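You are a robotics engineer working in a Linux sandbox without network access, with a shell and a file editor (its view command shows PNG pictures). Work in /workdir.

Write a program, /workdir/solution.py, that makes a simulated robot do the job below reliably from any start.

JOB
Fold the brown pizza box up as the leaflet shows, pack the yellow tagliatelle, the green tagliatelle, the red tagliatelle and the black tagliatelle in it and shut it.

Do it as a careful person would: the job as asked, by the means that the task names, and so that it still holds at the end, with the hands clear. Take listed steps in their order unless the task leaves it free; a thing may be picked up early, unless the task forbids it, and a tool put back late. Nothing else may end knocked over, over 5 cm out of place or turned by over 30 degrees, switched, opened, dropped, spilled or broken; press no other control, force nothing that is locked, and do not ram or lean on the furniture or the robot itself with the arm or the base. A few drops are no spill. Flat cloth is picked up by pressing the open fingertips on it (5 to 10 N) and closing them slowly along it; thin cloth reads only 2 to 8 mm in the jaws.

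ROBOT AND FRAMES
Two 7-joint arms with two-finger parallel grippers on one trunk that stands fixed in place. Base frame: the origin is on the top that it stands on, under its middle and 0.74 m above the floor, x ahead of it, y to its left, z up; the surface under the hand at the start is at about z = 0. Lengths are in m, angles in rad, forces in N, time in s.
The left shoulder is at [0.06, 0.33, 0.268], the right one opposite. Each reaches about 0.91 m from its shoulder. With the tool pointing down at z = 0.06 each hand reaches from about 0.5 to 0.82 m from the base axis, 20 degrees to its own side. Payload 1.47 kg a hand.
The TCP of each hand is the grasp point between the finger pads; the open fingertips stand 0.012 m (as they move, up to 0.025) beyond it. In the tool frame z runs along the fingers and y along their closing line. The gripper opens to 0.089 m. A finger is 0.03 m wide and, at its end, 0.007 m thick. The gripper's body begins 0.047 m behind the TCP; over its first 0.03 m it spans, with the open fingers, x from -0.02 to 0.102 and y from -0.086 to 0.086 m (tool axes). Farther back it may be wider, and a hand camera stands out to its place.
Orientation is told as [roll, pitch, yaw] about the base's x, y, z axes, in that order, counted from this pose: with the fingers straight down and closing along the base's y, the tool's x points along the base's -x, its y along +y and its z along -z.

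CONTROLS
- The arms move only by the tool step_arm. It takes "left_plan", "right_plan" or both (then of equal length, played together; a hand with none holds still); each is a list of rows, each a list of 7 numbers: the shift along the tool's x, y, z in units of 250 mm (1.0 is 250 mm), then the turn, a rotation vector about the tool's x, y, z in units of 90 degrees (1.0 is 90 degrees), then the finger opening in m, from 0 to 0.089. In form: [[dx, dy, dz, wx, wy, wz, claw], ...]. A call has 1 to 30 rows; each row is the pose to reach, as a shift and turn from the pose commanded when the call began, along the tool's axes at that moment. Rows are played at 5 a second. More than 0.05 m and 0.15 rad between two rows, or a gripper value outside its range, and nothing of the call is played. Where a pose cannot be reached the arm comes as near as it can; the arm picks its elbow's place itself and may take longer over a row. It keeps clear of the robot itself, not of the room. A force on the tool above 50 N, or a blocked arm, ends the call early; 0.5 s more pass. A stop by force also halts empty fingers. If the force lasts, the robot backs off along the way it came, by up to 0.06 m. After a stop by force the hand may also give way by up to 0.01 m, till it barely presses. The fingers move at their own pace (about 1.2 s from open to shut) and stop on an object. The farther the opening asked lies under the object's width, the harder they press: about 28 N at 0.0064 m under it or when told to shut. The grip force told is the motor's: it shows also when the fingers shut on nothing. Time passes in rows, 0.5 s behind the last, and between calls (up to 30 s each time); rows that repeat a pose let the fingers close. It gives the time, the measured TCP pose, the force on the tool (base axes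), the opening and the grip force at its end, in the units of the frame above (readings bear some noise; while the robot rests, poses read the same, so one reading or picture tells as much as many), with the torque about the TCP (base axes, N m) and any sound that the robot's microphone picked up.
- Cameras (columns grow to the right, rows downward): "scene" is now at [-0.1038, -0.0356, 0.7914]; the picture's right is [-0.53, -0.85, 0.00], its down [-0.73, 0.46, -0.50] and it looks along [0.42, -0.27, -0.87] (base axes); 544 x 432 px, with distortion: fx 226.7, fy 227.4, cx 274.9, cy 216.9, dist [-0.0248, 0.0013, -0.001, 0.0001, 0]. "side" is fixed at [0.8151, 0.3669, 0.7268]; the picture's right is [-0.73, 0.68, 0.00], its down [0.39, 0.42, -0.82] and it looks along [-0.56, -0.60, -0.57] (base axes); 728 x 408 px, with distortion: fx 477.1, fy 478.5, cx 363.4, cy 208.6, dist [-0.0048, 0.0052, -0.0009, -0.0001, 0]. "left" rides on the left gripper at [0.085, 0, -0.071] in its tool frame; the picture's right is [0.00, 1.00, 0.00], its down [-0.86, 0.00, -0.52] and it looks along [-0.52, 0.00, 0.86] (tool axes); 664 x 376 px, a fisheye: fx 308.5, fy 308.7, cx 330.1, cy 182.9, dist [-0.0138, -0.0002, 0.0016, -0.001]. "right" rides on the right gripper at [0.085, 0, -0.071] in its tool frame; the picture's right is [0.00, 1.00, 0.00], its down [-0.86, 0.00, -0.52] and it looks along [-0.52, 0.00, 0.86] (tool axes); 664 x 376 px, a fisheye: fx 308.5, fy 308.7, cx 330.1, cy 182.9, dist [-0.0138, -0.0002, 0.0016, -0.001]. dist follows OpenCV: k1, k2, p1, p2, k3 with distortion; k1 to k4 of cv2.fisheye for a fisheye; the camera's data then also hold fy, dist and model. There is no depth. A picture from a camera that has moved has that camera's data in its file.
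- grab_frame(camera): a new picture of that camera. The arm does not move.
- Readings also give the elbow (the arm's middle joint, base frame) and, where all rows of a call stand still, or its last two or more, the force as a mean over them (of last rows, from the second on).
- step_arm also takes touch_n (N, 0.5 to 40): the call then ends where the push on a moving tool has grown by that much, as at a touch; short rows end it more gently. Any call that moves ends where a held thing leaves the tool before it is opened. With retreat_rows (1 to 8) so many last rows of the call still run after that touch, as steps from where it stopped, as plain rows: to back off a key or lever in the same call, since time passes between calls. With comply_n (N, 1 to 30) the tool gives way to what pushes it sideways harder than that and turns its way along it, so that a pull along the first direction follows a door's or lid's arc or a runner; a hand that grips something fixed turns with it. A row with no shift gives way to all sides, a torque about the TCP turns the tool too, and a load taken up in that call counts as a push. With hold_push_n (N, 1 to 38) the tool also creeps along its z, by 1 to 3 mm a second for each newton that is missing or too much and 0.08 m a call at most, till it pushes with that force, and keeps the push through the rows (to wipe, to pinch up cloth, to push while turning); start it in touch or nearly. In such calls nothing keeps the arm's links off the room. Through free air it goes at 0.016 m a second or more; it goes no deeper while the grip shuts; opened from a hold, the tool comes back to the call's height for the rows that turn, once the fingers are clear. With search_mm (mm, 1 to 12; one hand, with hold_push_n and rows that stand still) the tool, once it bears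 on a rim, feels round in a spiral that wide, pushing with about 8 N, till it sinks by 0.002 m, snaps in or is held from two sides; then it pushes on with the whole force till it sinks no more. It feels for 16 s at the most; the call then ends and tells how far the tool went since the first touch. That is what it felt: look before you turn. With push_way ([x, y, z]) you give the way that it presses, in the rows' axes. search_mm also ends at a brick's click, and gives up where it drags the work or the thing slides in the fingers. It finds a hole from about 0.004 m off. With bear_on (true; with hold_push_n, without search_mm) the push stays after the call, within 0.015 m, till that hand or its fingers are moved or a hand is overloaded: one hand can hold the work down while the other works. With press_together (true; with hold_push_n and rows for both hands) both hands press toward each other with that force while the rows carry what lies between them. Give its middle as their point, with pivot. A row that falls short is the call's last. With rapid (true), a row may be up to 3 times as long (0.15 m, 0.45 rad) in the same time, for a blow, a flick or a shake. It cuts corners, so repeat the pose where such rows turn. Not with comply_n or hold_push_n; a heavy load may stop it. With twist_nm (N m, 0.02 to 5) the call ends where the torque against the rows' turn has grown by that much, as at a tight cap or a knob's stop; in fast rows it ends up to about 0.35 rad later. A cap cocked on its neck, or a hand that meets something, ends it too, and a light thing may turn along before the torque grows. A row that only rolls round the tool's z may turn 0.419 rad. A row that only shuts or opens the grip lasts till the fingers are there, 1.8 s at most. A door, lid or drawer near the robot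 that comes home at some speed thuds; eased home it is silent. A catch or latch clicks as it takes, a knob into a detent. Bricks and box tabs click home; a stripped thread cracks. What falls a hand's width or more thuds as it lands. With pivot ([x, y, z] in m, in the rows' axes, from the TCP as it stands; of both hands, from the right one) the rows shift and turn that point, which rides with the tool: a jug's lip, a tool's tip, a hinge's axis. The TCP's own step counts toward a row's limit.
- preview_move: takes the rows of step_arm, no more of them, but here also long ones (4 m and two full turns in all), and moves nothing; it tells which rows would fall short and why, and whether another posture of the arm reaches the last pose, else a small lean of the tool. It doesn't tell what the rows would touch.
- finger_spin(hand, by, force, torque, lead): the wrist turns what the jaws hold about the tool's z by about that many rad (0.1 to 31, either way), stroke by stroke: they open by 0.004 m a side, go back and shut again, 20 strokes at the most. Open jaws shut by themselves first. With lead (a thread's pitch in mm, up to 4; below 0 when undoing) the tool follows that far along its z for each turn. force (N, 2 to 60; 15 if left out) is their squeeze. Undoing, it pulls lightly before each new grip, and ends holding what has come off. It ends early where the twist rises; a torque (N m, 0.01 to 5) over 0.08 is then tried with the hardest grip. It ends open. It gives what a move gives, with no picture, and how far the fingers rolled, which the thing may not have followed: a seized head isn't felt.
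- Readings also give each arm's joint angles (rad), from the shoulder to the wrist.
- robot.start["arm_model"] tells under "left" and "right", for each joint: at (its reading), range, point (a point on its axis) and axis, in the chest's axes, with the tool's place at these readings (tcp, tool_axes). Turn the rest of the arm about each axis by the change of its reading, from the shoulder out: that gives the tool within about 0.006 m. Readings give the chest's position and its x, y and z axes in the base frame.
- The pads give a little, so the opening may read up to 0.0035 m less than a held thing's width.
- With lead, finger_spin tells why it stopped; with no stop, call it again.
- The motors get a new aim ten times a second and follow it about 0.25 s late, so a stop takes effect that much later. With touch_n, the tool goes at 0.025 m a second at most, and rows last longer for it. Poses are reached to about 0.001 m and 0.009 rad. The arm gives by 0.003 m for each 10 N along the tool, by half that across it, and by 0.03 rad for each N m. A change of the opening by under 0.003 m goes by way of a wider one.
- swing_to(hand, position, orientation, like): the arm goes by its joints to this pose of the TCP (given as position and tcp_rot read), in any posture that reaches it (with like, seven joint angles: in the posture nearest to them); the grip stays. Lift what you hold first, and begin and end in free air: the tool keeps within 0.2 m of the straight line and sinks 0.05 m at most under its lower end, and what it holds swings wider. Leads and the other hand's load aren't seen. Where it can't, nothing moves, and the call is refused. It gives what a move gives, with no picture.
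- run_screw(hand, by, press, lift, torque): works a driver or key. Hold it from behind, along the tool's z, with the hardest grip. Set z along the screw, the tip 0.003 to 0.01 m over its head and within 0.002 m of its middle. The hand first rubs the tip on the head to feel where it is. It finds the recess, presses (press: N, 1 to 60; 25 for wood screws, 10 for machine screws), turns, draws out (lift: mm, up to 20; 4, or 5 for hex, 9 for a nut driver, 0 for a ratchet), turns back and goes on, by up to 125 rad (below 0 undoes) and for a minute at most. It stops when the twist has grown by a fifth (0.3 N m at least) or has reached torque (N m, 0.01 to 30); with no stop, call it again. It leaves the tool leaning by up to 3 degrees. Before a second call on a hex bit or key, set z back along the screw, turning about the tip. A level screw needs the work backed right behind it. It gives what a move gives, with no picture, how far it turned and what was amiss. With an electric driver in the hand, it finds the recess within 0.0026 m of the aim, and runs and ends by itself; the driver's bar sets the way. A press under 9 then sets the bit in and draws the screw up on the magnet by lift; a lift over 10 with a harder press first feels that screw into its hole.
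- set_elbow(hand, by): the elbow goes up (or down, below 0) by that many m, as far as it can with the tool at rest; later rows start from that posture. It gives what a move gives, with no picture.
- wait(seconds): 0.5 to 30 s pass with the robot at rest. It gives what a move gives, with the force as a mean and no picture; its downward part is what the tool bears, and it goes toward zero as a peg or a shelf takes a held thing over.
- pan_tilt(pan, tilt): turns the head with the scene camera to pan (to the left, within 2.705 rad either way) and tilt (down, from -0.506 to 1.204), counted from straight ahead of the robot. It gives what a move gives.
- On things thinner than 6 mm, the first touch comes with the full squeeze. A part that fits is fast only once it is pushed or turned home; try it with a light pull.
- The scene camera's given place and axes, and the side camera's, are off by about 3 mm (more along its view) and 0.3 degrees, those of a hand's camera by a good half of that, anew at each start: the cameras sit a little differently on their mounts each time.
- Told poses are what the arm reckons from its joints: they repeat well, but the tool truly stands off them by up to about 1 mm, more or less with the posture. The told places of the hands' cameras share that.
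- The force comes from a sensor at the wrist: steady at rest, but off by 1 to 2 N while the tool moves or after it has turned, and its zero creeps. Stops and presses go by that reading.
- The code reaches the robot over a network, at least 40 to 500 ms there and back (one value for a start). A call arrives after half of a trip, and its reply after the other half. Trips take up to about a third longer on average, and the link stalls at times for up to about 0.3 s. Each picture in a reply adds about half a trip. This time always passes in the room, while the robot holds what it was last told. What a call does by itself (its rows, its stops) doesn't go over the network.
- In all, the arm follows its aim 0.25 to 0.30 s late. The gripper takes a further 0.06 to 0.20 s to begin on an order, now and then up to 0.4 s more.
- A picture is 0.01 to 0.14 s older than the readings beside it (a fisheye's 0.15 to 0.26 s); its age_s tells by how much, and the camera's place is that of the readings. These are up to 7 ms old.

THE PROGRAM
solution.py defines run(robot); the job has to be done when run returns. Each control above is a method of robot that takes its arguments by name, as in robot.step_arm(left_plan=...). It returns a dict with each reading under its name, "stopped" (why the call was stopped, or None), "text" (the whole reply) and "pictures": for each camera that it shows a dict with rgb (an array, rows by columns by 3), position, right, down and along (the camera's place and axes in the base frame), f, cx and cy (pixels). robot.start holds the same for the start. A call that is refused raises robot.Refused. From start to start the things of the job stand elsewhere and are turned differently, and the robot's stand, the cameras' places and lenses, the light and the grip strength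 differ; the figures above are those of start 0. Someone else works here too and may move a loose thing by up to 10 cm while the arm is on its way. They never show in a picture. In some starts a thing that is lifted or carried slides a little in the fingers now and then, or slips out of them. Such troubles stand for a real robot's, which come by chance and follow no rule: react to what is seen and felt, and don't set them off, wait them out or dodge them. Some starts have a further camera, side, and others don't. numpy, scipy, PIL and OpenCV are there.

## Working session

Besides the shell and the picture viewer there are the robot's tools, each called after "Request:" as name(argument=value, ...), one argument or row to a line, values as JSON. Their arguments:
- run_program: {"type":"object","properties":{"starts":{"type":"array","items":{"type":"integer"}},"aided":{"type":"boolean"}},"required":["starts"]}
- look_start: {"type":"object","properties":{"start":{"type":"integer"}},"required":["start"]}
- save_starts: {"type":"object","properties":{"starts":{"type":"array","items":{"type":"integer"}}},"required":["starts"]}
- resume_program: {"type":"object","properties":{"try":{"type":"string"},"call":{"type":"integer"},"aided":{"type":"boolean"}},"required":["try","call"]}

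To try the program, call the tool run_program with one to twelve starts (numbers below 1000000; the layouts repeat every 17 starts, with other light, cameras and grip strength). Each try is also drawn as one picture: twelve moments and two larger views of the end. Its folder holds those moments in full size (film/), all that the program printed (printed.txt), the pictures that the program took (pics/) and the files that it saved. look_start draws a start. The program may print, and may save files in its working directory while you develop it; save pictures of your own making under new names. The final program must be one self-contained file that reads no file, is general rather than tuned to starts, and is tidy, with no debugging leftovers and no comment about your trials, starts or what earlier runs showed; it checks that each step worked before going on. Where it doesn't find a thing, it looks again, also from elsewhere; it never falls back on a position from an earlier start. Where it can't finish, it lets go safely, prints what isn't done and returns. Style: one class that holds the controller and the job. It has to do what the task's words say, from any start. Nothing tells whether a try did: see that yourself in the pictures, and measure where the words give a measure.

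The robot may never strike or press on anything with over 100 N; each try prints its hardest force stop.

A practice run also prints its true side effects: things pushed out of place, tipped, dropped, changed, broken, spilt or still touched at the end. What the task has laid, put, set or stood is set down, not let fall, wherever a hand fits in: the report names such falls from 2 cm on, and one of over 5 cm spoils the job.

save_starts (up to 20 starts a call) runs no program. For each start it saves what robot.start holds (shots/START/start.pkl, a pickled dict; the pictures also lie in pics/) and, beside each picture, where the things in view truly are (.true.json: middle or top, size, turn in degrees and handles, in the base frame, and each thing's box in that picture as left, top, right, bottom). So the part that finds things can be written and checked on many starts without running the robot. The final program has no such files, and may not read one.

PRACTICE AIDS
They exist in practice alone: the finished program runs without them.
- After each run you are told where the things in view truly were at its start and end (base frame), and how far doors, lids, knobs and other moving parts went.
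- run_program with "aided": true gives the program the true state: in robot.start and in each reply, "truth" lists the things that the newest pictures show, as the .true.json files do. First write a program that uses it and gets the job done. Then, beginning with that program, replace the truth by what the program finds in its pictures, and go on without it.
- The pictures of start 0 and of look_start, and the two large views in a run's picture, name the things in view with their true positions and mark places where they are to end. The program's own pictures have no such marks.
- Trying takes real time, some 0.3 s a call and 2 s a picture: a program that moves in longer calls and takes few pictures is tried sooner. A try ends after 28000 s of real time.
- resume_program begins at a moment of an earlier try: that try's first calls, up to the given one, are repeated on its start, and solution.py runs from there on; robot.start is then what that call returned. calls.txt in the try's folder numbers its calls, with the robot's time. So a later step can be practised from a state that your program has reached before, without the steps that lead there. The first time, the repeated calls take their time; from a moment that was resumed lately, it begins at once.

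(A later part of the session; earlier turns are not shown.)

```bash
cd /workdir; cat src/d_place.py
```

```text
    # ---- finding room for the box ----

    def sweep_cost(self, places, task):
        """The cost of the card's passing near the room, and of the fingers' passing near loose things."""
        places = np.asarray(places)
        rot, shift = inverse(turn(Z, places[..., 2])), places[..., None, :] * [1, 1, 0]
        gap = self.room_gap(task.sweep @ rot + shift, 0.0)
        tips = np.array([stroke[1][0] for stroke in task.strokes[::3]])
        loose = sample(self.clutter, tips @ rot + shift).min(-1) - 0.015
        return np.where(gap > 0.002, 0.4 * crowding(gap) + 0.5 * crowding(np.maximum(loose, -0.01)), np.inf)

    def rough_costs(self, places, task):
        """A quick estimate of what a task costs at each of many places."""
        def reach(paths):
            spine = np.array([[[p + rot[:, 2] * depth for depth in (0.01, -0.08, -0.27)]
                               for p, rot, _ in (path[k] for k in np.linspace(1, len(path) - 1, 4).astype(int))]
                              for path in paths])
            spine = spine[np.unique((spine[:, :, 2] / 0.05).round().reshape(len(spine), -1), axis=0, return_index=True)[1]]
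            spine = spine[::len(spine) // 16 + 1]
            points = (spine.reshape(-1, 3) @ inverse(turn(Z, places[:, 2])) + places[:, None] * [1, 1, 0]).reshape(-1, *spine.shape)
            gap = self.room_gap(points, np.array([0.02, 0.055, 0.06])).min(2)
            costs = {}
            for hand, arm in self.arms.items():
                way = points[..., 2, :2] - arm["point"][0, :2]
                stretch = np.interp(np.linalg.norm(way, axis=-1), [0.13, 0.19, 0.27, 0.34, 0.6, 0.66, 0.72],
                                    [6, 1.4, 0.9, 0.2, 0.3, 1, 6])
                cost = stretch.max(2) + crowding(gap) + 3 * (gap < 0)
                costs[hand] = cost.min(1), points[np.arange(len(places)), cost.argmin(1), :, 2, 1].mean(1)
            return costs

        work = reach(task.strokes)
        if not task.holds:
            return np.min([work[hand][0] + crowding(self.shoulder_gap(OTHER[hand], places)) for hand in task.hands], 0)
        hold, totals = reach(task.holds), []
        for hand, leftward in zip(HANDS, (1, -1)):
            crossing = np.maximum(0, 0.08 - leftward * (work[hand][1] - hold[OTHER[hand]][1]))
            totals.append(work[hand][0] + hold[OTHER[hand]][0] + 6 * crossing)
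        return np.minimum(*totals) + self.sweep_cost(places, task)

    def shoulder_gap(self, hand, places):
        """The room that one arm's shoulder leaves the other hand over the box."""
        return np.linalg.norm(places[:, :2] - self.arms[hand]["point"][0, :2], axis=1) - 0.22

    def chart(self, turns):
        """A grid of places for the box (yaw, x, y), and for each how much the card there is in something's way."""
        loose = np.min([self.clutter, leaflet_distance(self.leaflet, MAP), self.wall_distance(MAP)], 0)
        inside, fixed = self.table_margin(MAP), self.fixed_distance(MAP + 0.02 * Z)
        ears = [name for name in PANELS if "ear" in name and self.folds[name] < 0]
        states = [{**self.folds, **dict.fromkeys(ears, splay)} for splay in EAR_SPLAY]
        nuisance = (loose < 0.002) + 0.015 * (fixed < 0) + 0.003 * (inside < 0)
        offset = ((self.place[:2] - MAP[0, 0, :2]) / CELL).round().astype(int) % 2
        cells = np.s_[offset[0]::2, offset[1]::2]
        places, hits, gaps = [], [], []
        for yaw in self.place[2] + 2 * np.pi * np.arange(turns) / turns:
            whole, standing = np.zeros((2, 81, 81), np.uint8)
            for outline in (outline for folds in states for outline in outlines((0, 0, yaw), folds).values()):
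                for shape in (whole, standing)[:1 + (outline[:, 2].max() > 0.015)]:
                    cv2.fillPoly(shape, [(16 * (outline[:, 1::-1] / CELL + 40)).round().astype(np.int32)], 1, shift=4)
            gap = cv2.erode(loose.astype("f4"), whole - cv2.erode(whole, None))
            gaps.append(np.minimum(gap, cv2.erode(fixed.astype("f4"), standing) - 0.006 if standing.any() else 1)[cells])
            hits.append((cv2.filter2D(nuisance, -1, whole.astype(float)) + 5 * (inside < 0.07))[cells])
            places.append(MAP[cells] + yaw * Z)
        gaps, start = np.array(gaps), np.linalg.norm(places[0][..., :2] - self.place[:2], axis=-1).argmin()
        blocked = gaps < min(0.001, gaps.flat[start] - 0.001)
        return np.array(places), np.maximum(hits, 0) + 1.5 * np.clip(1 - gaps / 0.02, 0, 2) ** 2 + 200 * blocked

    def slide_paths(self, places, hits):
        """The effort of sliding the box to each charted place, and a function that gives the path to one."""
        node = np.arange(hits.size).reshape(hits.shape)
        start = np.linalg.norm(places[0, ..., :2] - self.place[:2], axis=-1).argmin()
        toll = np.maximum(hits - hits.flat[start], 0)
        pairs = [(node[:, :-1], node[:, 1:], 0.02), (node[:, :, :-1], node[:, :, 1:], 0.02), (node, np.roll(node, 1, 0), 0.035)]
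        a, b, length = (np.concatenate([np.broadcast_to(pair[k], pair[0].shape).ravel() for pair in pairs]) for k in range(3))
        graph = sparse.csr_matrix((length * (1 + 3 * (toll.flat[a] + toll.flat[b])), (a, b)), (hits.size,) * 2)
        effort, before = sparse.csgraph.dijkstra(graph, False, start, True)

        def straightened(cells):
            line = np.linspace(cells[0], cells[-1], len(cells))
            tolls = [ndimage.map_coordinates(toll, path.T, order=1, mode="grid-wrap").sum() for path in (line, cells)]
            if len(cells) < 3 or tolls[0] < 1.2 * tolls[1] + 0.5:
                return [cells[-1]]
            return straightened(cells[:len(cells) // 2 + 1]) + straightened(cells[len(cells) // 2:])

        def path_to(goal):
            nodes = [goal]
            while nodes[-1] != start:
                nodes.append(before[nodes[-1]])
            cells = np.array(np.unravel_index(nodes[::-1], hits.shape), float).T
            cells[:, 0] = np.unwrap(cells[:, 0], period=len(hits))
            corners = np.array(straightened(cells))
            steps = [2 * CELL, 2 * CELL, 2 * np.pi / len(hits)]
            return np.vstack([self.place, places[0, 0, 0] + corners[:, [1, 2, 0]] * steps])

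        return effort, path_to

    def better_path(self, tasks, later, cost_here):
        """A path to a place where one of the tasks is easier than here, or None. Later tasks count a little."""
        places, hits = self.chart(36 if self.walls() else 1)
        effort, path_to = self.slide_paths(places, hits)
        places, extra = places.reshape(-1, 3), (1.2 if self.walls() else 4) * effort + 0.5 * hits.ravel()
        near = np.flatnonzero(extra < extra.min() + 3)
        near = np.r_[effort.argmin(), np.random.default_rng(len(self.heard)).permutation(near)[:4000]]
        rough = np.array([self.rough_costs(places[near], task) for task in tasks])
        rest = np.minimum(rough, 4)
        extra = extra[near] + 0.5 * (rest.sum(0) - rest.min(0)) / max(len(tasks) - 1, 1) ** 0.5
        extra += sum(0.3 * np.minimum(self.rough_costs(places[near], task), 4) / len(later) ** 0.5 for task in later)
        score, found = rough.min(0) + extra, []
        for attempt in range(30):
            k = score.argmin()
            if score[k] == np.inf or attempt >= 8 and len(found) >= 4:
                break
            task = tasks[rough[:, k].argmin()]
            plans = self.task_plans(places[near[k]], task) if k else []
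            self.trace("candidate", places[near[k]] * [1, 1, 57.3], rough[:, k], extra[k], plans[0].cost if plans else None)
            if plans:
                found.append((plans[0].cost + extra[k], near[k], plans))
            apart = places[near] - places[near[k]]
            apart = np.hypot(np.linalg.norm(apart[:, :2], axis=1), 0.2 * wrap(apart[:, 2]))
            score += 0.6 * np.exp(-(apart / 0.06) ** 2)
            score[k] = np.inf
        here, goal = self.place, None
        for cost, node, plans in sorted(found, key=lambda entry: entry[0])[:4]:
            self.place = places[node]
            if cost < cost_here + extra[0] - 0.7 and self.routable(plans, plans[0].cost + 0.5):
                goal = node
                break
        self.place = here
        return None if goal is None else path_to(goal)

    def make_room(self, names, later):
        """Moves the box till one of the named steps can be done well; gives that step, its task and its plans."""
        for attempt in range(8):
            tasks = [self.task(name, self.folds) for name in names]
            cost, choice = np.inf, None
            for k in np.argsort([self.rough_costs(self.place[None], task)[0] for task in tasks])[:2]:
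                plans = self.routable(self.task_plans(self.place, tasks[k]), cost)
                if plans:
                    cost, choice = plans[0].cost, (names[k], tasks[k], plans)
            self.trace("here", choice and choice[0], round(cost, 2))
            if cost < EASY + 0.4 * attempt + 0.8 * (not self.walls() or "lid" in names):
                break
            folds = {**self.folds, **{key: angle for name in names for key, angle in RESTS.get(name, {}).items()}}
            path = self.better_path(tasks, [self.task(name, folds) for name in later], cost)
            if path is None or not (self.slide if self.walls() else self.drag)(path):
                break
            self.look("moved")
            choice = None
        if choice is None:
            raise Hitch("there is no room to work on the box")
        return choice

    def walls(self):
        """Where the box can be taken hold of: points on its standing walls, each with the way outward."""
        grips = []
        for name, offsets in (("right side", (-0.05, 0, 0.05)), ("left side", (-0.05, 0, 0.05)), ("front wall", (0,)),
                              ("right lid wing", (0,)), ("left lid wing", (0,))):
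            if self.folds[name] > 70 and ("lid" not in name or self.folds["back wall"] < 5):
                _, crease, out, _ = PANELS[name]
                point = crease - 0.0033 * out * (name == "front wall")
                grips += [(point * [1, 1, 0] + offset * np.cross(Z, out), out) for offset in offsets]
        return grips

    def slide(self, path):
        """Takes the box by one of its standing walls and slides it as far along a path as one grip allows."""
        along = np.r_[0, np.cumsum(np.linalg.norm(np.diff(path, axis=0) * [1, 1, 0.2], axis=1))]
        depth, gap = (0.036, 0.03) if self.folds["back wall"] > 5 else (0.02, 0.044)
        grips = [(tip_pose(point + (depth + 0.015 * abs(np.sin(tilt))) * Z, upright(sign * out) @ turn(Y, tilt), 0.0), tilt)
                 for (point, out), sign, tilt in itertools.product(self.walls(), (1, -1), (0, -0.35, 0.35))]
        for share, limit in ((1, 2.2), (0.65, 2.5), (0.4, 3), (1, 5), (0.2, np.inf)):
            marks = np.linspace(0, share * along[-1], int(share * along[-1] / 0.015) + 2)
            places = np.transpose([np.interp(marks, along, column) for column in path.T])
            keys = places[np.linspace(0, len(places) - 1, 6).round().astype(int)]
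            strokes = [[raised(placed(keys[0], (*shut[:2], gap)), 0.075), *(placed(key, shut) for key in keys),
                        raised(placed(keys[-1], (*shut[:2], gap)), 0.075)] for shut, _ in grips]
            room = np.array([box_gap(HOME, self.folds, hand_balls(*shut[:2], gap)[4:], HAND_RADII[4:]) for shut, _ in grips])
            handicap = np.abs([tilt for _, tilt in grips]) - 100 * np.minimum(room + 0.005, 0)
            for plan in self.solo_plans(strokes, HANDS, handicap)[:3]:
                if plan.cost < limit and self.arrange(plan.goals, {plan.hand: gap}):
                    self.trace("slide", round(plan.cost, 2), plan.hand, share, places[-1] * [1, 1, 57.3], len(path) - 1)
                    if self.stayed("slide"):
                        self.pull(plan.hand, grips[plan.stroke][0], gap, places)
                    return True
        return False

    def pull(self, hand, shut, gap, places):
        self.move(hand, [placed(self.place, (*shut[:2], gap))], step=0.025)
        self.grip(hand, 0.0)
        if self.now[hand + "_opening"] < 0.0008:
            raise Hitch("the fingers missed the wall")
        error, fading = self.place - places[0], np.linspace(1, 0, len(places))[:, None]
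        self.move(hand, [placed(place, shut) for place in (places + error * fading)[1:]], step=0.02, turn_step=0.1)
        for colour in set(NEST_SPOTS) & set(self.done):
            self.nests[colour] = standing(seen_from(self.place, self.nests[colour]), places[-1])
        self.place = places[-1].copy()
        self.grip(hand, gap)
        self.shift(hand, 0.075 * Z)

    def drag(self, path):
        """Presses the fingertips on the flat blank and draws it along the first leg of a path."""
        way = (next((place for place in path if np.linalg.norm(place - path[0]) > 0.025), path[-1]) - path[0]) * [1, 1, 0]
        way *= min(1, 0.13 / np.linalg.norm(way))
        stride = way * DRAG_SLIP + 0.008 * unit(way)
        holds = self.hold_strokes([(0, 0), (0, 0.06), (0, 0.12), (0, 0.2)], -Y, self.folds, leans=(0,), sides=(-0.3, 0, 0.3))
        strokes = [[placed(self.place + share * stride, pose) for share, pose in ((0, over), (0, touch), (1, touch), (1, over))]
                   for over, touch in holds]
        for plan in self.solo_plans(strokes, HANDS, [3 * abs(touch[0][1] - 0.06) for _, touch in holds])[:4]:
            if self.arrange(plan.goals, {plan.hand: 0.0}):
                self.trace("drag", round(plan.cost, 2), plan.hand, (self.place + way) * [1, 1, 57.3])
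                if self.stayed("drag"):
                    self.press(plan.hand, holds[plan.stroke], -9 * Z)
                    self.shift(plan.hand, stride, step=0.006)
                    self.place = self.place + way
                    self.shift(plan.hand, 0.012 * Z, step=0.006)
                    self.shift(plan.hand, 0.085 * Z)
                return True
        return False

    def stayed(self, tag):
        """Looks once more from where the hands hover; tells whether the box is still where it was planned for."""
        before = self.place.copy()
        self.look("before " + tag)
        return np.linalg.norm((self.place - before) * [1, 1, 0.3]) < 0.015
```

```bash
cd /workdir; sed -n 1,270p src/e_act.py
```

```text
    # ---- holding the box down ----

    def hold_strokes(self, points, away_from, folds, height=CARD, leans=(0.0, 0.3), sides=(0.0,)):
        """Ways to press the shut fingertips on one of the points."""
        touches = []
        for point in points:
            point = np.array([*point, height])
            away = unit((point - away_from) * [1, 1, 0])
            for lean, side, yaw in itertools.product(leans, sides, np.arange(6) * np.pi / 3):
                rot = turn(np.cross(Z, away), lean) @ turn(away, side) @ upright(turn(Z, yaw) @ away)
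                touches.append(tip_pose(point + Z * (np.abs(rot[2, :2]) @ [0.013, 0.006]), rot, 0.0))
        balls = hand_balls(*(np.array(column) for column in zip(*touches)))
        clear = box_gap(HOME, folds, balls[:, 2:], HAND_RADII[2:]) > 0.003
        return [[raised(touch, 0.085), touch] for touch, good in zip(touches, clear) if good]

    def press(self, hand, hold, push):
        """Presses on the box with the given push (box frame)."""
        touch, wanted = placed(self.place, hold[1]), -turn(Z, self.place[2]) @ push
        self.move(hand, [raised(touch, 0.008)])
        landing = self.tip(hand)
        self.move(hand, [raised(touch, push[2] / 7000)], step=0.007)
        for _ in range(5):
            error = self.force(hand) - wanted
            if np.linalg.norm(error) < max(0.13 * np.linalg.norm(wanted), 3):
                break
            self.shift(hand, np.clip(error / 3000, -0.005, 0.005))
        self.trace("press", hand, self.force(hand), 1000 * (self.tip(hand) - landing))
        if self.force(hand)[2] < wanted[2] / 2:
            raise Hitch("the holding hand found nothing to press on")
        slip = (self.tip(hand) - landing) * [1, 1, 0]
        self.place = self.place + slip * max(0, 1 - 0.001 / max(np.linalg.norm(slip), 1e-6))

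    def ease(self, hand):
        """Takes back the push of a holding hand, without rubbing it over the card."""
        rest = self.pose(hand)
        self.move(hand, [raised((rest[0], *self.aim[hand][1:]), -0.002)])

    def let_go(self, hand):
        self.ease(hand)
        self.move(hand, [raised(self.aim[hand], 0.006), raised(self.aim[hand], 0.088)])

    # ---- the steps' tasks ----

    def task(self, name, folds):
        """The choices for one step, on a box that is folded as given. Another try favours other choices."""
        if name in NEST_SPOTS:
            return self.pack_task(name, folds)
        kind = {"inner wall": self.roll_task, "back wall": self.lift_task, "lid": self.shut_task}
        strokes, holds, push, handicap = kind.get(name, self.ear_task if "ear" in name else self.flap_task)(name, folds)
        rng, spread = np.random.default_rng(self.tries[name]), 1.5 * (self.tries[name] > 0)
        handicap = handicap + np.add.outer(rng.uniform(0, spread, len(strokes)), rng.uniform(0, spread, len(holds)))
        passed = {"back wall": {"back wall": 88, "lid": LID_LAG}, "lid": {"back wall": 90}}.get(name, RESTS[name])
        stages = [{**folds, **{key: share * angle for key, angle in passed.items()}} for share in (0.3, 0.6, 1)]
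        sweep = np.vstack([subdivided(outline, 0.05) for stage in stages for outline in outlines(HOME, stage).values()])
        sweep = sweep[sweep[:, 2] > 0.02]
        return Task(strokes, holds, push, sweep[np.unique((sweep / 0.035).round(), axis=0, return_index=True)[1]], handicap)

    def do_step(self, name, task, plans):
        """Presses the box down with one hand and does the step with the other; tells whether it came to that."""
        for plan in plans[:4]:
            if self.arrange(plan.goals, {plan.hand: task.strokes[plan.stroke][0][2], OTHER[plan.hand]: 0.0}):
                break
        else:
            raise Hitch("the arms found no way to the box")
        self.trace("STEP", name, round(plan.cost, 2), plan.hand, plan.stroke, task.holds[plan.hold][1][0])
        if not self.stayed(name):
            return False
        self.press(OTHER[plan.hand], task.holds[plan.hold], task.push)
        self.touched = set(RESTS[name]) | ({PANELS[name][0]} if "ear" in name else set())
        self.bent |= self.touched
        self.tries[name] += 1
        kind = {"inner wall": self.roll_front, "back wall": self.raise_lid, "lid": self.shut_lid}
        kind.get(name, self.fold_ear if "ear" in name else self.fold_flap)(name, plan, task)
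        self.folds.update(RESTS[name])
        return True

    def play(self, hand, poses, **options):
        """Plays poses that are given in the box frame."""
        self.move(hand, [placed(self.place, pose) for pose in poses], **options)

    # ---- sides, wings and the lid's flap ----

    def edge_stroke(self, crease, out, face, path):
        """A hand's poses for a path (outward from a crease, up) of the lower edge of one of its faces."""
        kind, sign, tilt = face
        if kind == "pad":
            rot, gap, offset = turn(np.cross(out, Z), -0.04) @ upright(sign * out), WIDE, [0, sign * WIDE / 2, 0]
        else:
            rot, gap = turn(np.cross(out, Z), 0.015) @ upright(sign * np.cross(Z, out)), 0.0
            offset = [sign * 0.015, 0, 0]
        rot, corner = turn(out, tilt) @ rot, (0.015 if kind == "pad" else 0.007) * abs(np.sin(tilt))
        return [tip_pose(crease + u * out + (z + corner) * Z - rot @ offset, rot, gap) for u, z in path]

    def push_path(self, name):
        """A flap's length, and the path of a finger's edge that pushes it over once it is a little raised."""
        _, crease, out, outline = PANELS[name]
        length = ((outline - crease) @ out).max()
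        path = [(length * np.cos(t) + CARD / 2 * np.sin(t), max(0.003, length * np.sin(t) - 0.017 + 0.004 * t))
                for t in np.radians(np.linspace(25, 80, 5))]
        grip = length - 0.012
        for t in np.radians(np.linspace(92, BENDS[name.split()[-1]][0], 5)):
            path.append((grip * np.cos(t) + CARD / 2 * np.sin(t), CARD / 2 + grip * np.sin(t) - CARD / 2 * np.cos(t)))
        return length, path

    def flap_options(self, name):
        """Where along a flap, and with which face, a hand may push it."""
        _, crease, out, _ = PANELS[name]
        offsets = (-0.03, 0, 0.03) if "wing" in name else (-0.05, -0.025, 0, 0.025, 0.05)
        return [(crease * [1, 1, 0] + offset * np.cross(Z, out), out, face) for offset in offsets
                for face in itertools.product(("pad", "rim"), (1, -1), FLAP_TILTS)]

    def flap_task(self, name, folds):
        _, crease, out, _ = PANELS[name]
        (length, path), options, along = self.push_path(name), self.flap_options(name), np.cross(Z, out)
        sketch = [(length + 0.008, 0.09), (length + 0.008, 0), path[2], path[5], path[7], path[-1], (path[-1][0], 0.09)]
        if name == "lid flap":
            depths = (0.16,)
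        else:
            side, part = name.split(" ", 1)
            depths = (0.14, 0.2) if part == "side" and folds[OTHER[side] + " side"] < 10 else (0.11, 0.14)
        holds = self.hold_strokes([(crease - depth * out + offset * along)[:2] for depth in depths
                                   for offset in (-0.06, -0.03, 0, 0.03, 0.06)], crease, folds, sides=(0, -0.3, 0.3))
        tips = np.array([p + rot[:, 2] * fingertip(0) for _, (p, rot, _) in holds])
        slant = np.array([abs(rot[:, 2] @ along) for _, (_, rot, _) in holds])
        handicap = [(((tips - point) @ along) / 0.06) ** 2 + slant + 2.5 * abs(face[2]) for point, _, face in options]
        return [self.edge_stroke(*option, sketch) for option in options], holds, 7 * out - HOLD_FORCE * Z, np.array(handicap)

    def pry(self, name, hand, option, length):
        """Feels for a flat flap's edge, pushes hard against it and carries it up by friction."""
        def follow_edge(points, **options):
            self.play(hand, self.edge_stroke(*option, points), **options)

        way, preload = turn(Z, self.place[2]) @ option[1], min(14 + 3 * self.tries[name], 23)
        follow_edge([(length + 0.011, z) for z in (0.012, 0.005, 0.002, 0.001, 0.0002, -0.0005, -0.0012)])
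        floor = (self.pose(hand)[0] - self.edge_stroke(*option, [(length, 0)])[0][0])[2]
        low, reach = floor - 0.0008, length - 0.004
        self.trace("floor", round(floor, 4), self.force(hand))
        follow_edge([(length + 0.001, low), (reach, low)], step=0.006)
        for _ in range(4):
            short = preload - self.force(hand) @ way
            if short < 5:
                break
            reach -= min(0.005, short / 2800)
            follow_edge([(reach, low)])
        give = (self.pose(hand)[0] - self.aim[hand][0]) @ way
        shift = reach + give - length
        radius = length - give - max(0, preload - self.force(hand) @ way) / 2800
        self.trace("pry floor %.1f shift %.1f force %.0f" % (floor * 1000, shift * 1000, self.force(hand) @ way))
        if self.force(hand) @ way < 5:
            raise Hitch("the finger missed the card's edge")
        self.place = self.place + shift * way
        follow_edge([(radius * np.cos(t), floor + CARD / 2 * (1 - np.cos(t)) + radius * np.sin(t))
                     for t in np.radians([3, 8, 15, 24, 34, 45, 55])])

    def fold_flap(self, name, plan, _):
        hand, (length, path), (crease, out, face) = plan.hand, self.push_path(name), self.flap_options(name)[plan.stroke]
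        approach = [(length + 0.008, 0.012), (length + 0.004, 0.004)]
        if self.folds[name] < 18:
            self.pry(name, hand, (crease, out, face), length)
            approach = [(length + 0.006) * np.array([np.cos(t), np.sin(t)]) for t in np.radians([55, 40, 25])] + approach
        self.play(hand, self.edge_stroke(crease, out, face, approach))
        self.play(hand, self.edge_stroke(crease, out, face, path))
        self.wait(DWELL)
        self.peek("bent", hand)
        self.play(hand, self.edge_stroke(crease, out, face, [(path[-1][0] + 0.012, 0.06), (path[-1][0] + 0.02, 0.09)]))
        self.let_go(OTHER[hand])
        for ear in PANELS:
            if PANELS[ear][0] == name:
                self.folds[ear] = EAR_SPLAY[1]
                self.bent.add(ear)

    # ---- ears ----

    def ear_stroke(self, name, folds, yaw):
        """A shut hand's sweep that turns an ear inward about its upright crease."""
        side, crease, out, _ = PANELS[name]
        rot, shift = panel_frames(HOME, folds)[side]
        up, inward = rot @ PANELS[side][2], rot @ Z
        foot = rot @ (PANELS[side][1] + crease * Y) + shift + 0.016 * up
        tool = turn(up, yaw) @ np.column_stack([np.cross(out, -up), out, -up])
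        poses = []
        start = -100 if self.tries[name] else EAR_SPLAY[-1]
        for t, clear in zip(np.radians(np.linspace(start, BENDS["ear"][0], 10)), [0.008] + [0] * 9):
            along, normal = out * np.cos(t) + inward * np.sin(t), inward * np.cos(t) - out * np.sin(t)
            corner = tool[:, :2] @ (np.tanh(6 * normal @ tool[:, :2]) * [0.015, 0.011])
            poses.append(tip_pose(foot + 0.038 * along - (CARD / 2 + clear) * normal - corner, tool, 0.0))
        last = poses[-1][0] - 0.012 * normal
        return [(poses[0][0] + 0.07 * up, tool, 0.0), *poses, (last + 0.012 * up, tool, 0.0), (last + 0.07 * up, tool, 0.0)]

    def nudge_stroke(self, name, tool):
        """A shut hand's push that sets the side wall upright next to one of its ears."""
        side, crease, _, _ = PANELS[name]
        out = PANELS[side][2]
        rot = upright(unit(tool[:, 1] * [1, 1, 0]))
        corner = np.abs(out @ rot[:, :2]) @ [0.015, 0.007]
        wall = PANELS[side][1] * X + 0.6 * crease * Y + (corner + CARD / 2) * out
        return [tip_pose(wall + u * out + z * Z, rot, 0.0)
                for u, z in [(0.024, 0.08), (0.024, 0.038), (-0.001, 0.038), (0.012, 0.042), (0.012, 0.09)]]

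    def ear_task(self, name, folds):
        side, crease, _, _ = PANELS[name]
        strokes = [self.ear_stroke(name, folds, yaw) for yaw in np.arange(8) * np.pi / 4]
        if any(folds[ear] > 45 for ear, panel in PANELS.items() if panel[0] == side and ear != name):
            strokes = [stroke + self.nudge_stroke(name, stroke[0][1]) for stroke in strokes]
        points = [(x, y) for x in (-0.055, 0, 0.055) for y in (-0.06, 0, 0.06) if np.hypot(x - crease[0], y - crease[1]) > 0.15]
        return strokes, self.hold_strokes(points, crease, folds, leans=(0, 0.35)), -15 * Z, 0.0

    def fold_ear(self, name, plan, task):
        hand, stroke = plan.hand, task.strokes[plan.stroke]
        self.play(hand, stroke[1:11], step=0.025)
        self.peek("bent", hand)
        self.play(hand, stroke[11:], step=0.025)
        self.let_go(OTHER[hand])

    # ---- the front wall ----

    def roll_stroke(self, sign, tilt, path):
        """A hand's poses for a path of its inner fingertip: outward from the front crease, up, lean, opening (mm)."""
        poses = []
        for u, z, lean, gap in path:
            rot = turn(X, np.radians(lean)) @ upright(sign * Y) @ turn(Y, tilt)
            corner = 0.015 * np.sign(tilt) * rot[:, 0] * [0, 1, 1]
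            poses.append(tip_pose(corner + [0, -0.0965 - u / 1000, z / 1000], rot, gap / 1000, sign))
        return poses

    def straddle(self, front, top, inner, low):
        """Where the fingertips stand that hold the front's three creases at these angles (see roll_stroke)."""
        ways = [np.array([np.cos(t), np.sin(t)]) for t in np.radians(np.cumsum([front, top, inner]))]
        normals = [np.array([way[1], -way[0]]) for way in ways]
        outer = [0, 1.5] + low * ways[0] + 1.5 * normals[0]
        tip = [0, 1.5] + 53.6 * ways[0] + 6.6 * ways[1] + 35 * ways[2] + 1.5 * normals[2]
        lean = max(np.arctan2(tip[1] - outer[1], outer[0] - tip[0]), 0)
        gap = (outer - tip) @ normals[0] / (normals[0] @ [np.cos(lean), -np.sin(lean)])
        return (*tip, np.degrees(lean), gap)

    def roll_paths(self, sign, tilt):
        """The poses that curl the front over, straddle it, tuck the inner wall in and lean the palm on the wall's top."""
        curl = [(122, 25, 0, 0), (118, 4, 0, 0), (106, 16, 0, 0), (98, 42, 0, 0), (80, 63, 0, 0), (54, 79, 0, 0),
                (26, 83, 0, 0), (4, 78, 0, 0), (-12, 70, 0, 0)]
        catch = [(-13, 70, 0, 22), (-14, 70, 0, 44), *[(-15, 69, 2, 64)] * 4, (-16, 68, 12, 64), (-19, 66, 26, 64),
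                 self.straddle(80, 13, 82, 44)]
        tuck = [self.straddle(*state) for state in [
            (90, 12, 78, 44), (90, 15, 90, 38), (90, 35, 90, 26), (90, 55, 90, 20), (90, 75, 90, 20)]]
        tuck += [(-8, 22, 0, 9), (-3.3, 22, 0, 0)]
        rot = upright(sign * Y)
        lean = [tip_pose([0, -0.0932, z] + rot[:, 0] * x, rot @ turn(Y, max(tilt, np.radians(angle))), 0.012)
                for x, z, angle in [(0.01, 0.028, 20), (0.03, 0.03, 45), (0.03, 0.022, 45)]]
        return [self.roll_stroke(sign, tilt, path) for path in (curl, catch, tuck)] + [lean]

    def roll_task(self, name, folds):
        strokes = []
        for sign, tilt in ROLL_GRIPS:
            curl, catch, tuck, lean = self.roll_paths(sign, tilt)
            start = self.edge_stroke(FRONT_EDGE, -Y, ("pad", -sign, 0), [(FRONT_FLAP + 0.008, z) for z in (0.09, 0)])
            strokes.append([*start, curl[5], catch[-2], tuck[-1], lean[0], lean[-1], raised(lean[-1], 0.08)])
        holds = self.hold_strokes([(x, 0.072) for x in (-0.02, 0, 0.02)], FRONT_EDGE, folds, sides=(0, -0.3, 0.3))
        handicap = np.add.outer([2 * abs(tilt) for _, tilt in ROLL_GRIPS], [abs(touch[1][0, 2]) for _, touch in holds])
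        return strokes, holds, -7 * Y - HOLD_FORCE * Z, handicap

    def roll_front(self, name, plan, _):
        hand, (sign, tilt) = plan.hand, ROLL_GRIPS[plan.stroke]
        option, (curl, catch, tuck, lean) = (FRONT_EDGE, -Y, ("pad", -sign, 0)), self.roll_paths(sign, tilt)
        if sum(self.folds[part] for part in RESTS[name]) < 18:
            self.pry(name, hand, option, FRONT_FLAP)
            around = [(FRONT_FLAP + 0.008) * np.array([np.cos(t), np.sin(t)]) for t in np.radians([55, 40])]
            self.play(hand, self.edge_stroke(*option, around + [(FRONT_FLAP + 0.02, 0.04)]))
            self.play(hand, self.roll_stroke(sign, tilt, [(70, 65, 0, 89), (100, 65, 0, 0), (122, 65, 0, 0)]))
        else:
            self.play(hand, self.roll_stroke(sign, tilt, [(122, 110, 0, 0)]))
```

```bash
cd /workdir; sed -n 271,520p src/e_act.py
```

```text
        if self.folds["front wall"] > 5 or self.folds["inner wall"] > 60:
            lift = [(122, 25, 0, 0), (100, 3, 0, 0), (55, 3, 0, 0), (42, 14, 0, 0), (25, 30, 0, 0), (8, 38, 0, 0), (90, 45, 0, 0)]
            self.play(hand, self.roll_stroke(sign, tilt, lift), step=0.012)
            curl = curl[4:]
        for path in (curl, catch):
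            self.play(hand, path, step=0.015, turn_step=0.1)
            self.peek("roll", hand)
        self.heard = ""
        self.play(hand, tuck + tuck[-1:] * 2, step=0.005, turn_step=0.04)
        self.peek("roll", hand)
        if self.now[hand + "_opening"] > 0.028:
            raise Hitch("a finger caught on the front wall")
        self.ease(OTHER[hand])
        self.play(hand, lean, step=0.008, turn_step=0.1)
        clicked = any(self.push_home(hand) for _ in range(3))
        self.grip(hand, 0.03)
        self.shift(hand, 0.085 * Z)
        self.let_go(OTHER[hand])
        if clicked:
            self.touched = set()

    def push_home(self, hand):
        """Pinches the double wall and bears down on it, giving way sideways; tells whether its tabs clicked."""
        self.grip(hand, 0.0)
        self.grip(hand, 0.007)
        self.trace("pinch", self.now[hand + "_opening"], self.force(hand))
        for _ in range(14):
            if "click" in self.heard:
                break
            force = self.force(hand)
            self.shift(hand, np.clip(force * [1, 1, 0] / 6000, -0.002, 0.002) - min(0.003, (44 - force[2]) / 3500) * Z)
        self.peek("click" if "click" in self.heard else "NO CLICK", hand)
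        self.shift(hand, 0.012 * Z, step=0.006)
        return "click" in self.heard

    # ---- the lid ----

    def lift_task(self, name, folds):
        """A hand pinches a wing and turns the back wall up by it, while the lid lags behind."""
        flat, strokes, handicap = {**folds, "back wall": 0, "lid": 0}, [], []
        states = zip(np.linspace(folds["back wall"], 88, 11), np.linspace(folds["lid"], LID_LAG, 11))
        frames = [panel_frames(HOME, {**folds, "back wall": wall, "lid": lid})["lid"] for wall, lid in states]
        for side, along, lean, tilt, sign in itertools.product(HANDS, (-0.045, 0.01), (0.2, 0.45, 0.7), (-0.25, 0, 0.25), (1, -1)):
            _, crease, out, _ = PANELS[side + " lid wing"]
            wing = turn(np.cross(out, Z), np.radians(RESTS[side + " lid wing"][side + " lid wing"]) + tilt)
            tool = turn(wing @ Z, lean * out[0]) @ np.column_stack([np.cross(sign * wing @ Z, -wing @ out), sign * wing @ Z, -wing @ out])
            p = tip_pose(crease + along * Y + (0.01 + 0.015 * np.sin(lean)) * wing @ out, tool, 0.0)[0]
            if box_gap(HOME, flat, hand_balls(p, tool, 0.04)[6:], HAND_RADII[6:]) > 0.003:
                arc = [(rot @ p + shift, rot @ tool, 0.0) for rot, shift in frames]
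                first, last = (*arc[0][:2], 0.04), (*arc[-1][:2], 0.04)
                strokes.append([raised(first, 0.07), first, *arc, raised(last, 0.05)])
                handicap.append([2 * abs(tilt) + 0.3 * (along > 0)])
        points = itertools.product((-0.04, 0, 0.04), (-0.035, 0.01))
        holds = self.hold_strokes(points, 0.3 * Y, {**folds, "back wall": 88, "lid": LID_LAG}, CARD, (0.1, 0.4), (0, -0.4, 0.4))
        return strokes, holds, -25 * Z, np.array(handicap)

    def raise_lid(self, name, plan, task):
        hand, stroke = plan.hand, task.strokes[plan.stroke]
        self.play(hand, stroke[1:2])
        self.grip(hand, 0.0)
        if self.now[hand + "_opening"] < 0.0008:
            raise Hitch("the fingers missed the lid")
        self.play(hand, stroke[3:-1], step=0.025)
        self.wait(DWELL)
        self.peek("lifted", "scene")
        self.grip(hand, 0.04)
        self.play(hand, stroke[-1:])
        self.let_go(OTHER[hand])

    def lid_point(self, rise, along):
        """The point on the lid's outside, so far from its hinge, when it stands by rise (degrees) over the box."""
        return PANELS["back wall"][1] + 0.0532 * Z + turn(X, np.radians(180 - rise)) @ [0, along, -CARD / 2]

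    def sweep_axes(self):
        """Ways to hold a shut hand, leaning back so far that only its fingertips meet the upright lid."""
        found = []
        for yaw, side in itertools.product(np.radians(np.arange(-120, 121, 30)), (-0.5, -0.25, 0, 0.25, 0.5)):
            rots = turn(X, -np.arange(0.35, 0.76, 0.05)) @ turn(Y, side) @ upright(turn(Z, yaw) @ X)
            found += [rot for rot in rots if (hand_balls(*touching(HOME, Y, rot))[4:, 1] - HAND_RADII[4:]).min() > 0.004][:1]
        return found

    def sweep_paths(self, rot):
        """A shut hand's poses that stand the lid up from behind, push it over the box, and then back the box up.

        The fingers slide toward the hinge only while the lid is upright, as that would buckle it otherwise.
        """
        stand = []
        for t, clear in zip(np.radians([14, 22, 32, 45, 60, 75]), (0.02, 0, 0, 0, 0, 0)):
            corner = PANELS["back wall"][1] + turn(X, t) @ [0, 0.2365, -CARD / 2]
            stand.append(touching(corner + clear * Y + (0.028 - 0.006 * t) * rot[:, 2], Y, rot))
        stand += [touching(np.array([0, 0.1, z]), Y, rot) for z in (0.215, 0.095)]
        push = [touching(self.lid_point(rise, along), turn(X, np.radians(90 - rise)) @ Y, rot)
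                for rise, along in ((75, 0.044), (62, 0.047), (52, 0.049), (43, 0.051), (32, 0.051))]
        stop = [touching(np.array([0, y, z]), Y, rot) for y, z in ((0.075, 0.11), (0.125, 0.085), (0.12, 0.036), (0.0985, 0.036))]
        return [raised(stand[0], 0.13), *stand], push, stop

    def tuck_paths(self, sign, tilt, crosswise):
        """A hand's poses that hold the front wall down, go over to the lid, and there tuck the flap in with the free finger."""
        def axes(lean):
            return turn(X, lean) @ upright(sign * Y) @ turn(Y, tilt)

        rot = turn(X, 0.45) @ turn(Y, -sign * tilt) @ upright(-X) if crosswise else axes(0.56)
        touch, tuck = touching(np.array([0, -0.094, WALL_HEIGHT]), Z, rot), []
        away = [raised(touch, 0.006), tip_pose([0, -0.125, 0.105], rot, 0.0), tip_pose([0, -0.135, 0.185], axes(0.25), 0.0)]
        for rise, along, lean, gap in [(35, 0.166, 9, WIDE), (26, 0.166, 12, WIDE), (17, 0.167, 14, WIDE),
                                       (17, 0.167, 14, 0.052), (17, 0.15, 14, 0.052), (17, 0.13, 14, 0.052),
                                       (13, 0.131, 17, 0.052), (10.5, 0.134, 19, 0.052), (10, 0.145, 10, 0.07),
                                       (8, 0.16, 5, WIDE), (-1.5, 0.16, 5, WIDE)]:
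            rot = axes(np.radians(lean))
            tuck.append(tip_pose(self.lid_point(rise, along) + 0.015 * np.sign(tilt) * rot[:, 0], rot, gap, sign))
        return [raised(touch, 0.085), touch], [*away, raised(tuck[0], 0.04)], tuck

    def shut_task(self, name, folds):
        strokes = [[*stand[:2], stand[4], *stand[6:], push[-1], stop[-1]] for stand, push, stop in map(self.sweep_paths, self.sweep_axes())]
        holds = [[*hold, *over[1:], tuck[2], tuck[5], tuck[-1]]
                 for hold, over, tuck in (self.tuck_paths(*grip) for grip in TUCK_GRIPS)]
        handicap = np.add.outer([abs(stroke[0][1][0, 2]) for stroke in strokes], [abs(tilt) for _, tilt, _ in TUCK_GRIPS])
        return strokes, holds, -28 * Z, 0.6 * handicap

    def shut_lid(self, name, plan, task):
        rear, front = plan.hand, OTHER[plan.hand]
        stand, push, stop = self.sweep_paths(task.strokes[plan.stroke][0][1])
        _, over, tuck = self.tuck_paths(*TUCK_GRIPS[plan.hold])
        self.play(rear, stand[1:8], step=0.02)
        self.peek("top", "scene")
        self.play(rear, stand[8:], step=0.02)
        self.peek("stood", "scene")
        self.play(rear, push[:-1], step=0.01)
        self.wait(DWELL / 2)
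        self.peek("swept", "scene")
        self.ease(front)
        self.play(front, over[:-1])
        self.peek("free", "scene")
        self.play(rear, push[-1:], step=0.01)
        self.peek("low", "scene")
        self.play(front, over[-1:] + tuck[:2], step=0.02)
        self.play(rear, stop[:2])
        self.play(front, tuck[2:3], step=0.02)
        self.play(rear, stop[2:], step=0.02)
        self.peek("stop", "scene")
        self.play(front, tuck[3:6], step=0.008)
        self.peek("tucked", front)
        self.play(front, tuck[6:], step=0.008)
        self.peek("home", front)
        self.shift(front, 0.08 * Z)
        self.play(rear, [stop[2], raised(stop[2], 0.08)])

    # ---- the nests ----

    def nest_grasps(self, foot, tilt, gap):
        """Ways down to a nest that stands at the foot point, for a hand that leans by tilt."""
        strokes = []
        for yaw in np.arange(12) * np.pi / 6:
            rot = upright(turn(Z, yaw) @ X) @ turn(Y, tilt)
            p = tip_pose(foot + (0.005 + 0.015 * abs(np.sin(tilt))) * Z + rot[:, 2] * [1, 1, 0] * 0.004, rot, 0.055)[0]
            strokes.append([(p + 0.1 * Z, rot, gap), (p, rot, gap)])
        return strokes

    def put_choices(self, colour, tilt):
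        """The strokes that set a nest down on its spot in the box, and the handicap of each."""
        strokes = self.nest_grasps(standing(np.array([*NEST_SPOTS[colour], CARD]), self.place), tilt, NEST_GRIP)
        balls = np.array([hand_balls(*down[:2], 0.066) for _, down in strokes])
        return strokes, self.tightness(colour, balls, 0.012)

    def tightness(self, colour, balls, allowance=0.0):
        """The cost of each hand's balls being near the box's walls, the other nests or other things on the table."""
        gap = box_gap(self.place, self.folds, balls[:, 2:], HAND_RADII[2:])
        others = [(foot, NEST_RADIUS - allowance) for other, foot in self.nests.items() if other != colour]
        for foot, radius in others + [(point, CELL) for point in self.odds]:
            gap = np.minimum(gap, (np.linalg.norm(balls - foot - 0.014 * Z, axis=-1) - HAND_RADII).min(1) - radius)
        return 80 * np.maximum(0.008 - gap, 0)

    def pick_plans(self, colour):
        """For each hand and tilt that gets at a nest, the best plans to take it."""
        plans = {}
        for tilt in NEST_TILTS:
            strokes = self.nest_grasps(self.nests[colour], tilt, 0.078)
            handicap = self.tightness(colour, np.array([hand_balls(*down) for _, down in strokes])) + 0.5 * abs(tilt)
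            plans.update({(hand, tilt): self.solo_plans(strokes, (hand,), handicap)[:2] for hand in HANDS})
        if not any(plans.values()):
            raise Hitch("no hand gets at it")
        return {grasp: found for grasp, found in plans.items() if found}

    def pack_task(self, colour, _):
        """The strokes that set a nest down in the box, for the hand that takes it up best."""
        costs = {grasp: plans[0].cost for grasp, plans in self.pick_plans(colour).items()}
        good = [grasp for grasp, cost in costs.items() if cost < min(costs.values()) + 1]
        strokes = [stroke for tilt in {tilt for _, tilt in good}
                   for stroke in self.nest_grasps(np.array([*NEST_SPOTS[colour], CARD]), tilt, NEST_GRIP)]
        balls = standing(np.array([hand_balls(*down[:2], 0.066) for _, down in strokes]), self.place)
        handicap = self.tightness(colour, balls, 0.012)[:, None]
        return Task(strokes, [], None, None, handicap - handicap.min(), tuple({hand for hand, _ in good}))

    def pick(self, colour):
        """Takes a nest up; gives the hand that holds it and that hand's tilt."""
        plans = []
        for (hand, tilt), picks in self.pick_plans(colour).items():
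            puts, handicap = self.put_choices(colour, tilt)
            plans += [(plan.cost + put.cost, tilt, plan) for put in self.solo_plans(puts, (hand,), handicap)[:1] for plan in picks]
        for cost, tilt, plan in sorted(plans, key=lambda entry: entry[0])[:5]:
            if self.arrange(plan.goals, {plan.hand: 0.078}):
                break
        else:
            raise Hitch("no hand gets at it")
        self.trace("pick", colour, round(cost, 2), plan.hand, tilt)
        hand, planned = plan.hand, self.nests[colour]
        if not self.find_nest(colour, self.views(hand)) or np.linalg.norm(self.nests[colour] - planned) > 0.025:
            raise Hitch("it is not where it was")
        over, down = self.nest_grasps(self.nests[colour], tilt, 0.078)[plan.stroke]
        self.move(hand, [over, raised(down, 0.04)], step=0.03)
        if not self.try_move(hand, [down], step=0.01, touch_n=6):
            if self.pose(hand)[0][2] > down[0][2] + BOARD:
                raise Hitch("a finger came down on something")
            self.shift(hand, 0.005 * Z)
        self.grip(hand, NEST_GRIP)
        self.trace("grasp", self.now[hand + "_opening"], self.now[hand + "_grasp_force"], self.force(hand))
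        self.shift(hand, 0.1 * Z, step=0.025)
        return hand, tilt

    def holds_nest(self, hand):
        return self.now[hand + "_grasp_force"] > 2 and self.now[hand + "_opening"] > NEST_GRIP + 0.001

    def put(self, colour, hand, tilt):
        for _ in range(3):
            strokes, handicap = self.put_choices(colour, tilt)
            plan = next((plan for plan in self.solo_plans(strokes, (hand,), handicap)[:4]
                         if self.holds_nest(hand) and self.arrange(plan.goals, {})), None)
            if not self.holds_nest(hand):
                raise Hitch("it slipped out of the fingers")
            if plan is not None and self.stayed("put"):
                break
        else:
            raise Hitch("the arm found no way to the box")
        over, down = self.put_choices(colour, tilt)[0][plan.stroke]
        self.move(hand, [over, raised(down, 0.03)], step=0.03)
        self.try_move(hand, [raised(down, -0.002)], step=0.01, touch_n=4)
        self.trace("put", round(plan.cost, 2), "over %.1f" % (1000 * (self.pose(hand)[0] - down[0])[2]), self.force(hand), self.now[hand + "_opening"])
        held = self.holds_nest(hand)
        self.nests[colour] = self.tip(hand) * [1, 1, 0] + CARD * Z
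        self.grip(hand, 0.064)
        self.shift(hand, 0.1 * Z)
        if not held:
            raise Hitch("it slipped out of the fingers")
```

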